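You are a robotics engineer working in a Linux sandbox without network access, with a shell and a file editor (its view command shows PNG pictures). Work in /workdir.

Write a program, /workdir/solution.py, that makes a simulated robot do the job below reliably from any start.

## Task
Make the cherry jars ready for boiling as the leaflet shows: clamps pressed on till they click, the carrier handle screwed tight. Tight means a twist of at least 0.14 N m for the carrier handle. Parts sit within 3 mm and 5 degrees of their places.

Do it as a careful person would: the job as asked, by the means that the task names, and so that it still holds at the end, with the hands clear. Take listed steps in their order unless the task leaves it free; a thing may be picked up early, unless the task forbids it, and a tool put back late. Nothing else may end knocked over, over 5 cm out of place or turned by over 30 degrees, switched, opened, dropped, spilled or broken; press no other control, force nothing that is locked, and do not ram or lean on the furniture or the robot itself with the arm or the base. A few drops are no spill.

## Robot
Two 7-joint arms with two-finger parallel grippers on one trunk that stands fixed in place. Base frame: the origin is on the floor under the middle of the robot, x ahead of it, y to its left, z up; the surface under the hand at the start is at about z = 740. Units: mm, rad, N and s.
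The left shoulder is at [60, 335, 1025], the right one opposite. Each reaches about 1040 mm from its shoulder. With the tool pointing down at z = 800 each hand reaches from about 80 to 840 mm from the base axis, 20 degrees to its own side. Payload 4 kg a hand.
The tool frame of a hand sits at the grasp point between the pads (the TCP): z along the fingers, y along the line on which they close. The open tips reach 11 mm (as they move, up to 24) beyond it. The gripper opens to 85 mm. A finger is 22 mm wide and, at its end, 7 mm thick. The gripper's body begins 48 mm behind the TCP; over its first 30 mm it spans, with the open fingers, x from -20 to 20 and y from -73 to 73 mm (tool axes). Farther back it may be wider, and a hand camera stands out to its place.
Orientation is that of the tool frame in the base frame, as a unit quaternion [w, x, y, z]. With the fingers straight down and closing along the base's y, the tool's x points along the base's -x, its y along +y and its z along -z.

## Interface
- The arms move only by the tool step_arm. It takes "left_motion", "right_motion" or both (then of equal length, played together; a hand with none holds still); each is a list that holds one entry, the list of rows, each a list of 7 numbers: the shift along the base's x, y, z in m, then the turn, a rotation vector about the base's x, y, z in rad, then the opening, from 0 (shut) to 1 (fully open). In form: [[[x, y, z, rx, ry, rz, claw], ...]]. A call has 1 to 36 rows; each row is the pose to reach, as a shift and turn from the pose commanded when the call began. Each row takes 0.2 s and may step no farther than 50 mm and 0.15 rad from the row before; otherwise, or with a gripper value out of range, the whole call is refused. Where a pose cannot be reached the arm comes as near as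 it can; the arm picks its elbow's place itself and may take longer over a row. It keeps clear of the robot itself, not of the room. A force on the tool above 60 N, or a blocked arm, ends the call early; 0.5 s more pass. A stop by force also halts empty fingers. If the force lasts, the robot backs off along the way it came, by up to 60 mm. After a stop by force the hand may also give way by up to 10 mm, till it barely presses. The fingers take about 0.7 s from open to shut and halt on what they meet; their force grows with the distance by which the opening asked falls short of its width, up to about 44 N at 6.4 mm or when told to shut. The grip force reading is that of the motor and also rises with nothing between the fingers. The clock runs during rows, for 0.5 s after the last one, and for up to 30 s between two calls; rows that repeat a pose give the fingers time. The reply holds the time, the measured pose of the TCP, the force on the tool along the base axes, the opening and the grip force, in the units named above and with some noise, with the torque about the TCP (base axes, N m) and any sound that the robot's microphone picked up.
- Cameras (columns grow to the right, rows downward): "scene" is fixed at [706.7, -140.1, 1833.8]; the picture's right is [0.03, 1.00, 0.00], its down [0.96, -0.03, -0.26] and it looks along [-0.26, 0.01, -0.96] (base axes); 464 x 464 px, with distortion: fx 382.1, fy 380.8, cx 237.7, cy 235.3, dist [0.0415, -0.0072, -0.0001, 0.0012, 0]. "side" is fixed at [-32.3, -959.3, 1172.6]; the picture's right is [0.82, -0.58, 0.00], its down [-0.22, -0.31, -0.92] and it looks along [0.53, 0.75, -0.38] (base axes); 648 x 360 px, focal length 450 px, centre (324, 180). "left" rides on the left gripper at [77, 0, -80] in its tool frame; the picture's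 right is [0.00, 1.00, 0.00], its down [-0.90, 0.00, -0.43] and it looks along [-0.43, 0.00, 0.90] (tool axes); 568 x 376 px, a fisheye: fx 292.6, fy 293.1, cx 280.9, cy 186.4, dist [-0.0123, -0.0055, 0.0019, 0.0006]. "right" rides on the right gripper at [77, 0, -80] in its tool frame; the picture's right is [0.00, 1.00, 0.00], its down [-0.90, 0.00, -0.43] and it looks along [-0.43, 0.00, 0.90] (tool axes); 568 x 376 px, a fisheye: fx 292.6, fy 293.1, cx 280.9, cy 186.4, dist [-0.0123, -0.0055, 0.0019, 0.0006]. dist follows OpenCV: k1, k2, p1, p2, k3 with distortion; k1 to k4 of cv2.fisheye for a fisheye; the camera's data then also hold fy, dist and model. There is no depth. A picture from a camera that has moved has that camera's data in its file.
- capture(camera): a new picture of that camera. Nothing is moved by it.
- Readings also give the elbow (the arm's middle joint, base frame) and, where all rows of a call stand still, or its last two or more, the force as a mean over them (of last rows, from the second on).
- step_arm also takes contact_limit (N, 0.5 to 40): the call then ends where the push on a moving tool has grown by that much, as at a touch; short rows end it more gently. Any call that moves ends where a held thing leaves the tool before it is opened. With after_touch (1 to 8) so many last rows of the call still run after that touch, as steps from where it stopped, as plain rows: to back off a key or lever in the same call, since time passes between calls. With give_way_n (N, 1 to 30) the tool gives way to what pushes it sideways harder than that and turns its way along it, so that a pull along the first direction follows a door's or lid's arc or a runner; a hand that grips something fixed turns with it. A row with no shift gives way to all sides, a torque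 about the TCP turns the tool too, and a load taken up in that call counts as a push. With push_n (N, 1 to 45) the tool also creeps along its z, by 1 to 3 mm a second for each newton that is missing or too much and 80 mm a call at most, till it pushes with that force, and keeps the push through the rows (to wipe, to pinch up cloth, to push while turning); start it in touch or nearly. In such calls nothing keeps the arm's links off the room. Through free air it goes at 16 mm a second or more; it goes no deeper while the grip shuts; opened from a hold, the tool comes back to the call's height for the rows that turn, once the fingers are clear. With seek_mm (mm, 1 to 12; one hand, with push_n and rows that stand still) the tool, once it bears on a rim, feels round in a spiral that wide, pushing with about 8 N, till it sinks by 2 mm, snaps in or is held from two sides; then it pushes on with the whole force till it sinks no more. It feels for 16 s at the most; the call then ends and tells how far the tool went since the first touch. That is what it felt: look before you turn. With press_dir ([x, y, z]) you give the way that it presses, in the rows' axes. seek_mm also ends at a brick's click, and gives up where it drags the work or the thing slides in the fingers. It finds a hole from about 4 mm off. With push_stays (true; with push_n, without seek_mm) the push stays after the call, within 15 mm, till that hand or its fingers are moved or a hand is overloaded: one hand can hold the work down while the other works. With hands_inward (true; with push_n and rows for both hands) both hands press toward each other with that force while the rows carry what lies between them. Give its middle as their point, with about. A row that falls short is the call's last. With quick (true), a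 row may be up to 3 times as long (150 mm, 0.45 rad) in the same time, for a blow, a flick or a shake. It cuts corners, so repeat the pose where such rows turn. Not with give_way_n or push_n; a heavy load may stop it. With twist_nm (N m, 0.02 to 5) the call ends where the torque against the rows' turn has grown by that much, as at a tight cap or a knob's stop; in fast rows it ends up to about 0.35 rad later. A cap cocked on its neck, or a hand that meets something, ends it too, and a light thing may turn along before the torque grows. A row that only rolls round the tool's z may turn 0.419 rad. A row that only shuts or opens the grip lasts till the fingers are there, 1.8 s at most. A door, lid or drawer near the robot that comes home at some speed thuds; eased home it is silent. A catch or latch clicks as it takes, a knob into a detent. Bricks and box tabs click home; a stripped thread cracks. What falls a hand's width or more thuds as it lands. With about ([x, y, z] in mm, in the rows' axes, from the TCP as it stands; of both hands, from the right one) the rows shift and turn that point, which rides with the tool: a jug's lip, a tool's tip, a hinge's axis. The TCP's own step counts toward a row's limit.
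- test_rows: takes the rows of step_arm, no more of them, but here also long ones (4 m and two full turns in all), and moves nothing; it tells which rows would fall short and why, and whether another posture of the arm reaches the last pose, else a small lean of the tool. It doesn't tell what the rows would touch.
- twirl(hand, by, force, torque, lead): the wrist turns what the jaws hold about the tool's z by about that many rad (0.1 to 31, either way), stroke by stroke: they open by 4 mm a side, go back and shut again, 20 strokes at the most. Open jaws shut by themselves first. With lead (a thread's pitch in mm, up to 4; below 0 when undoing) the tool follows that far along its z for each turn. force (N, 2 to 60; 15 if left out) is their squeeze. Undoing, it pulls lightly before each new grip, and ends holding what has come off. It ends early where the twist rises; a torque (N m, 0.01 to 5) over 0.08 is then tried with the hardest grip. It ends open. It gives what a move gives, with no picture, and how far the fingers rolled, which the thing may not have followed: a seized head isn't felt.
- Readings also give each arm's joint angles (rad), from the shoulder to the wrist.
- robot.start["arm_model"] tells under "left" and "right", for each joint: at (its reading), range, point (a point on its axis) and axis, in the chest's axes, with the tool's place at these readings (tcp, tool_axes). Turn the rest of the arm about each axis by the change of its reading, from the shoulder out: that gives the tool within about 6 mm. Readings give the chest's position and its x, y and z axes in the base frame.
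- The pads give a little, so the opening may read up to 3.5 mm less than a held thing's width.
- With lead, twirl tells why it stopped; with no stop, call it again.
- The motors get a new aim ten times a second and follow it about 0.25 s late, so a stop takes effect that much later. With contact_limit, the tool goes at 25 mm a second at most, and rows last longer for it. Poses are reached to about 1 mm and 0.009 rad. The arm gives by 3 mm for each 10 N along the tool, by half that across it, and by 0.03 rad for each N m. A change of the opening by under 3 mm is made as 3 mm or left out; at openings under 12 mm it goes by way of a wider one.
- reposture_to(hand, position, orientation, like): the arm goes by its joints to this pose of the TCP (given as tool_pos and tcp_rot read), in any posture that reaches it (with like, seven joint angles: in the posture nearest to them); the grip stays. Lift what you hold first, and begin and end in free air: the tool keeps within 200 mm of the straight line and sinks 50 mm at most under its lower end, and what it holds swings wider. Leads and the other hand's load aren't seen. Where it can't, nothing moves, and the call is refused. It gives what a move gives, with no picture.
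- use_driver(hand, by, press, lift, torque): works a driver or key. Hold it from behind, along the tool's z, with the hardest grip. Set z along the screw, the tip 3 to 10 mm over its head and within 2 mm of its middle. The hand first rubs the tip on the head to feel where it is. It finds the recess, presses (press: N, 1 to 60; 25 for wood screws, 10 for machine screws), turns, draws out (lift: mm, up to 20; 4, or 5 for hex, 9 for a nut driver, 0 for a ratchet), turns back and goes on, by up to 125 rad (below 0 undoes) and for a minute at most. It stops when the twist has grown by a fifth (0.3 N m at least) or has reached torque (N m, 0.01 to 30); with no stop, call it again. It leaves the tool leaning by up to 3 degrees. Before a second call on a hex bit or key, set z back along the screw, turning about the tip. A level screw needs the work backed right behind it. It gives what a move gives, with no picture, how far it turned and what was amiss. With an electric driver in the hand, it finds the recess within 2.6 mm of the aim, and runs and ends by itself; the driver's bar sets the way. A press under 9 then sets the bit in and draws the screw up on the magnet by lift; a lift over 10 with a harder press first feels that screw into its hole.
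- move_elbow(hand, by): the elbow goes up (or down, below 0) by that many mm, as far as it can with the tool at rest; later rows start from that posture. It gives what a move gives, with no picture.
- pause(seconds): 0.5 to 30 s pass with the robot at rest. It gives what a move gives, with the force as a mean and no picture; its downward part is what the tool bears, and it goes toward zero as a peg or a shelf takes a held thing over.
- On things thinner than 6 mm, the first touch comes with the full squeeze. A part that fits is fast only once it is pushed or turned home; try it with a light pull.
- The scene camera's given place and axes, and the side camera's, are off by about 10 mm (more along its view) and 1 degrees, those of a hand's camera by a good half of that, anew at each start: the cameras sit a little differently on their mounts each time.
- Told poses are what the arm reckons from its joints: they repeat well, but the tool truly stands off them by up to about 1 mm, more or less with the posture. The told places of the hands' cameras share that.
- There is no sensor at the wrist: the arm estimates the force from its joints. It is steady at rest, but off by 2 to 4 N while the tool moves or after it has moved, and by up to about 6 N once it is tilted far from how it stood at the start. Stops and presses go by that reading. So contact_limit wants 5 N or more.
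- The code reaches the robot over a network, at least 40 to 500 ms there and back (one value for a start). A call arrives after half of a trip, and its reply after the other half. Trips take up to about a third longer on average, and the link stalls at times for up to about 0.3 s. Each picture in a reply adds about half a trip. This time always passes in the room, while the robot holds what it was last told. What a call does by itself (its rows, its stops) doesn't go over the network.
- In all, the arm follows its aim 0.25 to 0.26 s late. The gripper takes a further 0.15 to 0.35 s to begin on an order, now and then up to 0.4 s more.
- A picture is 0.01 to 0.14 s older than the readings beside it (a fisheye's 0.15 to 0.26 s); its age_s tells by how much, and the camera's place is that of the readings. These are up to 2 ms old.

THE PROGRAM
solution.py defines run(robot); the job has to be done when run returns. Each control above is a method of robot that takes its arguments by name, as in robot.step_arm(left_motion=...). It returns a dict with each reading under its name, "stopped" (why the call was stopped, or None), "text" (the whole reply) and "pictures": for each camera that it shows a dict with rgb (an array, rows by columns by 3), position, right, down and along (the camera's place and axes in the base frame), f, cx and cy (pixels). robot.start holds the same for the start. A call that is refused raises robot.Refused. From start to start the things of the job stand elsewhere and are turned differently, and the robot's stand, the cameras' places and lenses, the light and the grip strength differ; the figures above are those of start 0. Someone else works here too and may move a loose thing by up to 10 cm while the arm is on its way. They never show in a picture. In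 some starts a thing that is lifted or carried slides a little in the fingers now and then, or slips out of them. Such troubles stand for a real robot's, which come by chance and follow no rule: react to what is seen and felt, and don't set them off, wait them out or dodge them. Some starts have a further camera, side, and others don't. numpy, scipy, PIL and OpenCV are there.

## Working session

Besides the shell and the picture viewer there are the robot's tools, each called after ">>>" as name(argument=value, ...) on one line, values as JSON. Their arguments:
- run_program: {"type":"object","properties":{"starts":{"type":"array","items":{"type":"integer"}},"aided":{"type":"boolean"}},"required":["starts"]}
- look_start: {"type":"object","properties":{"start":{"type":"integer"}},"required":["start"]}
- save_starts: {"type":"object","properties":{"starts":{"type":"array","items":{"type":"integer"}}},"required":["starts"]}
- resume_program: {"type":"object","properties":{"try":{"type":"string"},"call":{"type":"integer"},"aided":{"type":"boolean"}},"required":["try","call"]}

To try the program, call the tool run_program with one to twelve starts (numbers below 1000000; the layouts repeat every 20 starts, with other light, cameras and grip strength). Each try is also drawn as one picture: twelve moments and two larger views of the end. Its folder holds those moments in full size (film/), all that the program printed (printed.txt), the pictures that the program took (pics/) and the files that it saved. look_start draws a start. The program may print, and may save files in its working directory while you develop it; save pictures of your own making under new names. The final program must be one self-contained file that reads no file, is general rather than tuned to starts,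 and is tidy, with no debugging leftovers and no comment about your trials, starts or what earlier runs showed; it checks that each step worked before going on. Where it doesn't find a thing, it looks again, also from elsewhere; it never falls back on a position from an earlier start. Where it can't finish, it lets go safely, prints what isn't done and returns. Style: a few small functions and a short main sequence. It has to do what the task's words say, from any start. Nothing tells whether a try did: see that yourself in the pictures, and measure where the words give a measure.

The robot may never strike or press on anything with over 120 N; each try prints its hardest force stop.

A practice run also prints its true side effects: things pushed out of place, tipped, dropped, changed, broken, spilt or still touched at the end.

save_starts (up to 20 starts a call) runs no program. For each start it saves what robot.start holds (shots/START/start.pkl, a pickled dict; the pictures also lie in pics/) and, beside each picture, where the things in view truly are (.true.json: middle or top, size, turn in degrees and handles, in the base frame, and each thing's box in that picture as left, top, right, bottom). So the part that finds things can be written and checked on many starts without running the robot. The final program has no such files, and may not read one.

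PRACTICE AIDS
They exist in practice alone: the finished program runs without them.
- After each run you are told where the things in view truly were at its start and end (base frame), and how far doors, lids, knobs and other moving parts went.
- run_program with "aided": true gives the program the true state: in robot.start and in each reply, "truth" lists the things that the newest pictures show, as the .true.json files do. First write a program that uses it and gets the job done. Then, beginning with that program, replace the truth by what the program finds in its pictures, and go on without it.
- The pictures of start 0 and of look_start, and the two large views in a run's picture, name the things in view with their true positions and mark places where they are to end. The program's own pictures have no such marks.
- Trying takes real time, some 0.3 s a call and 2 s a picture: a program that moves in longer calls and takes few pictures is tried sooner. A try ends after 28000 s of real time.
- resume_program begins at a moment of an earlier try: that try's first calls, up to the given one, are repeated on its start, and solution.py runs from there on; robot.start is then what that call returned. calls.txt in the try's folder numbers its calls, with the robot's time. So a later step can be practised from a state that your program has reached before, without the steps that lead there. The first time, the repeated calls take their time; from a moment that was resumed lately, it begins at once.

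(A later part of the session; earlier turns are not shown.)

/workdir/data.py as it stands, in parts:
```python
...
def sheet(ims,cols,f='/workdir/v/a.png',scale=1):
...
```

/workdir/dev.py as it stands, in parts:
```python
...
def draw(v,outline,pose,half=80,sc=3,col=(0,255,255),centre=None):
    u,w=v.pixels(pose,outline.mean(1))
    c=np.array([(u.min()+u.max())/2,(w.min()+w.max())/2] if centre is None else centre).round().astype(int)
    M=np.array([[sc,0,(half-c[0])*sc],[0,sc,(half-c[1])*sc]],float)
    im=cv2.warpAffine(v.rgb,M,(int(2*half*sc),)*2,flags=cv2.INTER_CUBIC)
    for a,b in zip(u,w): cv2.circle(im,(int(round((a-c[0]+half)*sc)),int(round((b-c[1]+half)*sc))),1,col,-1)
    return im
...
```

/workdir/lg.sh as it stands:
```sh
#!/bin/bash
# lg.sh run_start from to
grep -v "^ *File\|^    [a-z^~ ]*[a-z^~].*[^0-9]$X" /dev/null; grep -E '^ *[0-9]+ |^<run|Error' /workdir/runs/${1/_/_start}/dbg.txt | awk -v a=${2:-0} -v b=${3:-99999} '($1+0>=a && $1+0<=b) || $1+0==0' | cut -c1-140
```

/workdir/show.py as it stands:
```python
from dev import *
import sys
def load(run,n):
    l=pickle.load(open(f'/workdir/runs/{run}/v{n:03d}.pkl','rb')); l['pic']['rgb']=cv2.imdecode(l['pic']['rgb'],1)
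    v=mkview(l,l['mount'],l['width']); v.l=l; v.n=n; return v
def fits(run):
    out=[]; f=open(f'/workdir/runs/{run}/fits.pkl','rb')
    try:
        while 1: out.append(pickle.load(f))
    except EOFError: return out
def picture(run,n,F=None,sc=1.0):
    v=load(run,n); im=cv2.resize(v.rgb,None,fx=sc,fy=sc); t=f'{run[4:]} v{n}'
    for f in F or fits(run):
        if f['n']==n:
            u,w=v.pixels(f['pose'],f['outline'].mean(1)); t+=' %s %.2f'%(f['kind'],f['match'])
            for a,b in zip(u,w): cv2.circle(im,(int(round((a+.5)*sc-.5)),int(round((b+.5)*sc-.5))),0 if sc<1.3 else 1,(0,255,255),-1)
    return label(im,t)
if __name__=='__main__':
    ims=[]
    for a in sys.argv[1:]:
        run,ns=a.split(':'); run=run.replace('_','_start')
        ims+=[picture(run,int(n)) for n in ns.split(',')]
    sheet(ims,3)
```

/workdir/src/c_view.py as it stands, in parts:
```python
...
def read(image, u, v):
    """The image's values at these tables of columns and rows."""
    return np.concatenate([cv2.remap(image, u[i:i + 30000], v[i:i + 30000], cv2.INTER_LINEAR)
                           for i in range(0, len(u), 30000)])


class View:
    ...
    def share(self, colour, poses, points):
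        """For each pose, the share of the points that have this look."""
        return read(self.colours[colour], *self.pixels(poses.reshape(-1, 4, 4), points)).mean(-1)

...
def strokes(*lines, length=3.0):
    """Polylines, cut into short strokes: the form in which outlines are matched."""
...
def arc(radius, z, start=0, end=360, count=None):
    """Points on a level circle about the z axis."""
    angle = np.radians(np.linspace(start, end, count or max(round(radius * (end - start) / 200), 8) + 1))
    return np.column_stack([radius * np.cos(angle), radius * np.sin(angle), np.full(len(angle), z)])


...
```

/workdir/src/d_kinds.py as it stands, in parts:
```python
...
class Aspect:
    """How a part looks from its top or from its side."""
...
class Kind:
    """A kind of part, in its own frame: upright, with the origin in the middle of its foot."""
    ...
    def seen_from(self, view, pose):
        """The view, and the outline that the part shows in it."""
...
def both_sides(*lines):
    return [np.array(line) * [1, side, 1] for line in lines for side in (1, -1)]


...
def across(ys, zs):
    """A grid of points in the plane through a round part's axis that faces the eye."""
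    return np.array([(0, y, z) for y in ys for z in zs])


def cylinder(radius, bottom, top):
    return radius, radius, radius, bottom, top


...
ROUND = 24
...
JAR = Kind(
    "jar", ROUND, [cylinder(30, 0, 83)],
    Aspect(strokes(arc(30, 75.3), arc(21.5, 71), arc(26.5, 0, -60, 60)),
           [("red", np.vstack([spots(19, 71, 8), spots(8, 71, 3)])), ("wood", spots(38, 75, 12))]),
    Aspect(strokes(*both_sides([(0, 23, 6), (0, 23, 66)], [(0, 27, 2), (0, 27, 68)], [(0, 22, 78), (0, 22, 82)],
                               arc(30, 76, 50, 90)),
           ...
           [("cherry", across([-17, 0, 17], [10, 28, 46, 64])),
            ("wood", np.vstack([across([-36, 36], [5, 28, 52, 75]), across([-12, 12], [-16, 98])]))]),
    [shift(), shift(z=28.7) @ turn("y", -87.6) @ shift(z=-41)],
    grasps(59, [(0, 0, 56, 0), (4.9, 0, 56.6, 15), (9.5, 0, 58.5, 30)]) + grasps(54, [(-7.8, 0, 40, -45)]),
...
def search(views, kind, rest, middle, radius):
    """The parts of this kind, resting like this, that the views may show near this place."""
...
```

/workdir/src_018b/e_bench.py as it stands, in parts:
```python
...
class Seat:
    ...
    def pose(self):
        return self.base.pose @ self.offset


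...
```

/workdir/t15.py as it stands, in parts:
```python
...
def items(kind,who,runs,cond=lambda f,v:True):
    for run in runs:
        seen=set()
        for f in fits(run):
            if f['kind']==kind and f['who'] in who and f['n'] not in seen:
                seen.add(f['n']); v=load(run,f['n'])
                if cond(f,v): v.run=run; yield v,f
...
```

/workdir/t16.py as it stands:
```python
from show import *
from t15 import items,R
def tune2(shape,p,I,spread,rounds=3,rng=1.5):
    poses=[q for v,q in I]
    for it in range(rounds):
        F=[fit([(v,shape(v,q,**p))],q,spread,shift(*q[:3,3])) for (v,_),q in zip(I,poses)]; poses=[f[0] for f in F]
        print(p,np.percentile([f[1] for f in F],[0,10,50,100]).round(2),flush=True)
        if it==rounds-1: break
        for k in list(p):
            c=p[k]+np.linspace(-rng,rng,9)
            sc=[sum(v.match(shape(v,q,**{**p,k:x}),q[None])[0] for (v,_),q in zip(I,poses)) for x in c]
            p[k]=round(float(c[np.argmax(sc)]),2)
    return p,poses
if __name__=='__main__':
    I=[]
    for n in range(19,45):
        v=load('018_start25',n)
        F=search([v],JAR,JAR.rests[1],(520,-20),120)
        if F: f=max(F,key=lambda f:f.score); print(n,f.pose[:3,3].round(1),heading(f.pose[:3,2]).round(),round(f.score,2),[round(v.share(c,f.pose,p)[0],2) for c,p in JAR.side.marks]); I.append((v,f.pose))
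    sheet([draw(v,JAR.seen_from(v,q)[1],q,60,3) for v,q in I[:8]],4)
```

```bash
cd /workdir && for r in 24 26 27 28 29 30; do grep -A1 "press_home" runs/018_start$r/dbg.txt | grep -v "press_home\|^--" | cut -c1-140; done; grep -h -B3 "press_home" runs/018_start2[78]/dbg.txt | grep -- "->"; ./lg.sh 018_29 | tail -32
```

```text
 413    ! right (458.9 -163.8 865.5 y119 t0) w21.9 [ 0. -3.  4.] row 9 (right hand): touch; the commanded pose now lies on th heard: snap
 478    ! right (458.9 -274.5 865.3 y119 t0) w21.9 [-0. -3.  3.] row 10 (right hand): touch; the commanded pose now lies on t heard: snap
 533    ! right (556.1 -218.9 865.4 y119 t0) w21.9 [-1. -3.  3.] row 10 (right hand): touch; the commanded pose now lies on t heard: snap
 347    ! right (509.8 -164.4 865.4 y120 t0) w22.0 [ 1. -1.  2.] row 10 (right hand): touch; the commanded pose now lies on t heard: snap
 434    ! right (508.6 -274.9 865.4 y120 t0) w22.0 [ 0. -1.  4.] row 10 (right hand): touch; the commanded pose now lies on t heard: snap
 519    ! right (604.8 -218.8 865.3 y120 t0) w22.0 [ 0. -1.  5.] row 11 (right hand): touch; the commanded pose now lies on t heard: snap
 382    ! right (513.7 -238.5 865.4 y68 t0) w22.0 [0. 0. 4.] row 9 (right hand): touch; the commanded pose now lies on th heard: snap
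 478    ! right (425.8 -307.6 865.1 y68 t0) w22.0 [-2.  0.  3.] row 9 (right hand): touch; the commanded pose now lies on th heard: snap
 568    ! right (528.7 -349.7 865.3 y68 t0) w22.0 [-2.  1.  4.] row 10 (right hand): touch; the commanded pose now lies on t heard: snap
 415    ! right (783.5 -304.7 866.5 y-22 t16) w22.1 [-11.  -1.  32.] None heard: snap
 429    ! right (563.6 -124.3 866.2 y91 t1) w22.1 [-1. -1.  4.] row 11 (right hand): touch; the commanded pose now lies on t heard: snap
 511    ! right (511.1 -222.1 865.7 y92 t1) w22.1 [-1.  0.  4.] row 10 (right hand): touch; the commanded pose now lies on t heard: snap
 614    ! right (621.3 -219.1 866.2 y91 t1) w22.1 [-0. -1.  4.] row 12 (right hand): touch; the commanded pose now lies on t heard: snap
 417    ! right (600.1 -211.0 865.4 y114 t1) w22.0 [-0. -1.  4.] row 11 (right hand): touch; the commanded pose now lies on t heard: snap
 482    ! right (588.3 -324.0 865.4 y114 t1) w22.0 [-0.  1.  0.] row 13 (right hand): touch; the commanded pose now lies on t heard: snap
 557    ! right (689.7 -277.5 865.5 y114 t0) w22.0 [0. 0. 3.] row 12 (right hand): touch; the commanded pose now lies on t heard: snap
 380   -> None (513.1 -238.6 867.3 y68 t0) w22.0
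 475   -> None (425.5 -307.5 867.2 y68 t0) w22.0
 565   -> None (527.9 -349.2 867.0 y68 t0) w22.0
 412   -> None (780.7 -305.1 868.2 y-22 t15) w22.1
 627   -> True (846.6 -337.0 772.2 y84 t21) w33.7
 627 set_down right seat(830.2 -219.7 752.7 y60 t86)
 630   v98 set_down handle (831.1 -218.7 776.9 y48 t86) m0.53 d [1.6 0.  1.2] [-0.   0.2  0.3]
 633   -> None (767.6 -316.4 776.1 y62 t21) w33.7
 636 take right handle(830.2 -219.7 752.7 y60 t86)  
 639   v99 look handle (829.3 -219.8 752.7 y60 t86) m0.62 d [-0.8 -0.   0. ] [-0.  0.  0.]
 640   v100 look handle (828.8 -220.2 752.7 y60 t86) m0.63 d [-0.4 -0.5  0. ] [0.  0.  0.1]
 645   -> True (767.3 -327.3 770.5 y60 t41) w32.7
 645 set_down right seat(564.0 -187.7 759.0 y136 t0)
 653   v101 look carrier (562.5 -187.7 740.0 y3 t0) m0.18 d [-1.5  0.   0. ] [0.  0.  1.3]
 653   v101 set_down handle (565.1 -188.6 785.5 y136 t1) m0.59 d [-0.4 -0.2  0.8] [-0.  -0.3  0. ]
 656    ! right (556.5 -180.6 886.4 y136 t45) w32.7 [-1. -2.  3.] row 6 (right hand): touch; the commanded pose now lies on th
 656   -> None (556.5 -180.6 886.4 y136 t45) w32.7
 656 screw_tight handle(564.0 -187.7 759.0 y136 t0)
 659   v102 look handle (567.8 -191.0 759.0 y136 t0) m0.53 d [ 3.7 -3.4  0. ] [0. 0. 0.]
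 664   v103 look handle (564.8 -188.5 759.0 y136 t0) m0.45 d [-3.   2.6  0. ] [0. 0. 0.]
 795    ! right (565.6 -188.6 886.4 y-98 t1) w50.5 [-0. -1.  1.] the twist at the wrist rose to the torque asked for
 798   v104 look carrier (565.1 -189.2 740.0 y2 t0) m0.70 d [ 1.1 -1.5  0. ] [0.  0.  0.2]
 798   v104 check handle (565.1 -190.6 759.0 y2 t0) m0.40 d [-0.1 -1.4  0. ] [0. 0. 0.]
 798 fit thermometer(659.0 -478.5 745.0 y100 t0) seat(565.1 -189.2 830.0 y2 t0)
 798 take right thermometer(659.0 -478.5 745.0 y-140 t0)  
 803   v105 look thermometer (656.0 -482.3 745.0 y-140 t0) m0.53 d [-3.  -3.7  0. ] [ 0.  0. -0.]
 804   v106 look thermometer (655.7 -482.5 745.0 y-140 t0) m0.54 d [-0.3 -0.2  0. ] [ 0.  0. -0.]
 809   -> True (655.6 -482.6 845.0 y40 t0) w17.5
 809 set_down right seat(565.1 -189.2 830.0 y167 t0)
 812   v107 look carrier (565.9 -188.6 740.0 y2 t0) m0.70 d [0.8 0.6 0. ] [0. 0. 0.]
 812   v107 set_down thermometer (568.7 -188.9 903.3 y167 t1) m0.19 d [ 1.1 -0.2 -1. ] [ 0.1  1.5 -0. ]
 819    ! right (565.3 -188.9 930.3 y-13 t1) w17.5 [1. 0. 2.] row 24 (right hand): touch; the commanded pose now lies on t
 819   -> None (565.3 -188.9 930.3 y-13 t1) w17.5
 822   v108 look carrier (565.7 -188.9 740.0 y2 t0) m0.69 d [-0.3 -0.2 -0. ] [ 0.   0.  -0.1]
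 822   v108 check thermometer (564.8 -189.0 830.0 y2 t0) m0.55 d [-0.9 -0.2  0. ] [0. 0. 0.]
 823 cpu 44.4176095
```

```bash
cd /workdir && python - <<'E'
p='src/d_kinds.py'; s=open(p).read()
s=s.replace('''across([-12, 12], [-16, 98])]))]),
''','''across([-12, 12], [-16, 98])])),
            ("other", across([-17, -9, 9, 17], [75, 80]))]),
''')
open(p,'w').write(s)
E
cat > t18.py <<'E'
from t16 import *
for n in (19,21,22,27,37,38,43,44):
    v=load('018_start25',n)
    F=sorted(search([v],JAR,JAR.rests[1],(520,-20),120),key=lambda f:-f.score)
    print(n,[(f.pose[:2,3].round().tolist(),round(float(f.score),2)) for f in F[:2]],[round(float(v.share(c,F[0].pose,p)[0]),2) for c,p in JAR.side.marks])
I=[(v,f['guess']) for v,f in items('thermometer',('set_down',),R)]+[(v,f['pose']) for v,f in items('thermometer',('look',),R)]
def shape(v,q,rt,r,z1,z2,z3,rs):
    o=strokes(arc(rt,106),arc(r,z1,90,270),arc(r,z2,-80,80),*both_sides([(0,9,56),(0,9,100)],[(0,rs,5),(0,rs,35)]),arc(8,z3,-80,80))
    return Kind('c',ROUND,[cylinder(1,0,1)],Aspect(o,[])).seen_from(v,q)[1]
p,P=tune2(shape,dict(rt=6,r=9,z1=103,z2=95,z3=52,rs=4),I,[1,1,0,0,0,0],4,1.2)
print([(q-g)[:3,3].round(1) for (v,g),q in zip(I,P)])
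sheet([draw(v,shape(v,q,**p),q,70,3) for (v,_),q in zip(I,P)][:8],4)
E
OMP_NUM_THREADS=1 python t18.py
```

```text
19 [([516.0, 19.0], 0.37), ([426.0, -7.0], 0.13)] [0.67, 0.98, 0.92]
21 [([515.0, 21.0], 0.36), ([430.0, -9.0], 0.16)] [0.64, 1.0, 0.86]
22 [([513.0, 21.0], 0.48), ([430.0, -7.0], 0.21)] [0.81, 1.0, 1.0]
27 [([514.0, 19.0], 0.47), ([430.0, -9.0], 0.22)] [0.78, 1.0, 1.0]
37 [([513.0, 20.0], 0.36), ([430.0, -8.0], 0.19)] [0.73, 1.0, 0.97]
38 [([513.0, 20.0], 0.37), ([429.0, -7.0], 0.23)] [0.75, 1.0, 0.98]
43 [([513.0, 18.0], 0.39), ([431.0, -9.0], 0.22)] [0.68, 1.0, 0.99]
44 [([515.0, 18.0], 0.38), ([425.0, -7.0], 0.18)] [0.68, 0.98, 0.93]
{'rt': 6, 'r': 9, 'z1': 103, 'z2': 95, 'z3': 52, 'rs': 4} [0.26 0.27 0.38 0.52]
{'rt': 6.3, 'r': 8.7, 'z1': 103.3, 'z2': 96.2, 'z3': 50.8, 'rs': 3.7} [0.3  0.32 0.46 0.6 ]
{'rt': 6.3, 'r': 8.7, 'z1': 103.3, 'z2': 97.1, 'z3': 49.6, 'rs': 3.7} [0.34 0.38 0.49 0.63]
{'rt': 6.3, 'r': 8.7, 'z1': 103.3, 'z2': 97.4, 'z3': 48.7, 'rs': 3.7} [0.36 0.38 0.5  0.63]
[array([-0.3, -0.5,  0. ]), array([0.2, 0.4, 0. ]), array([ 0.1, -0.1,  0. ]), array([ 0.4, -0.5,  0. ]), array([ 0.3, -0.5,  0. ]), array([0., 0., 0.]), array([0.4, 0.4, 0. ]), array([ 0. , -0.2,  0. ]), array([ 0.2, -0.5,  0. ])]
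```

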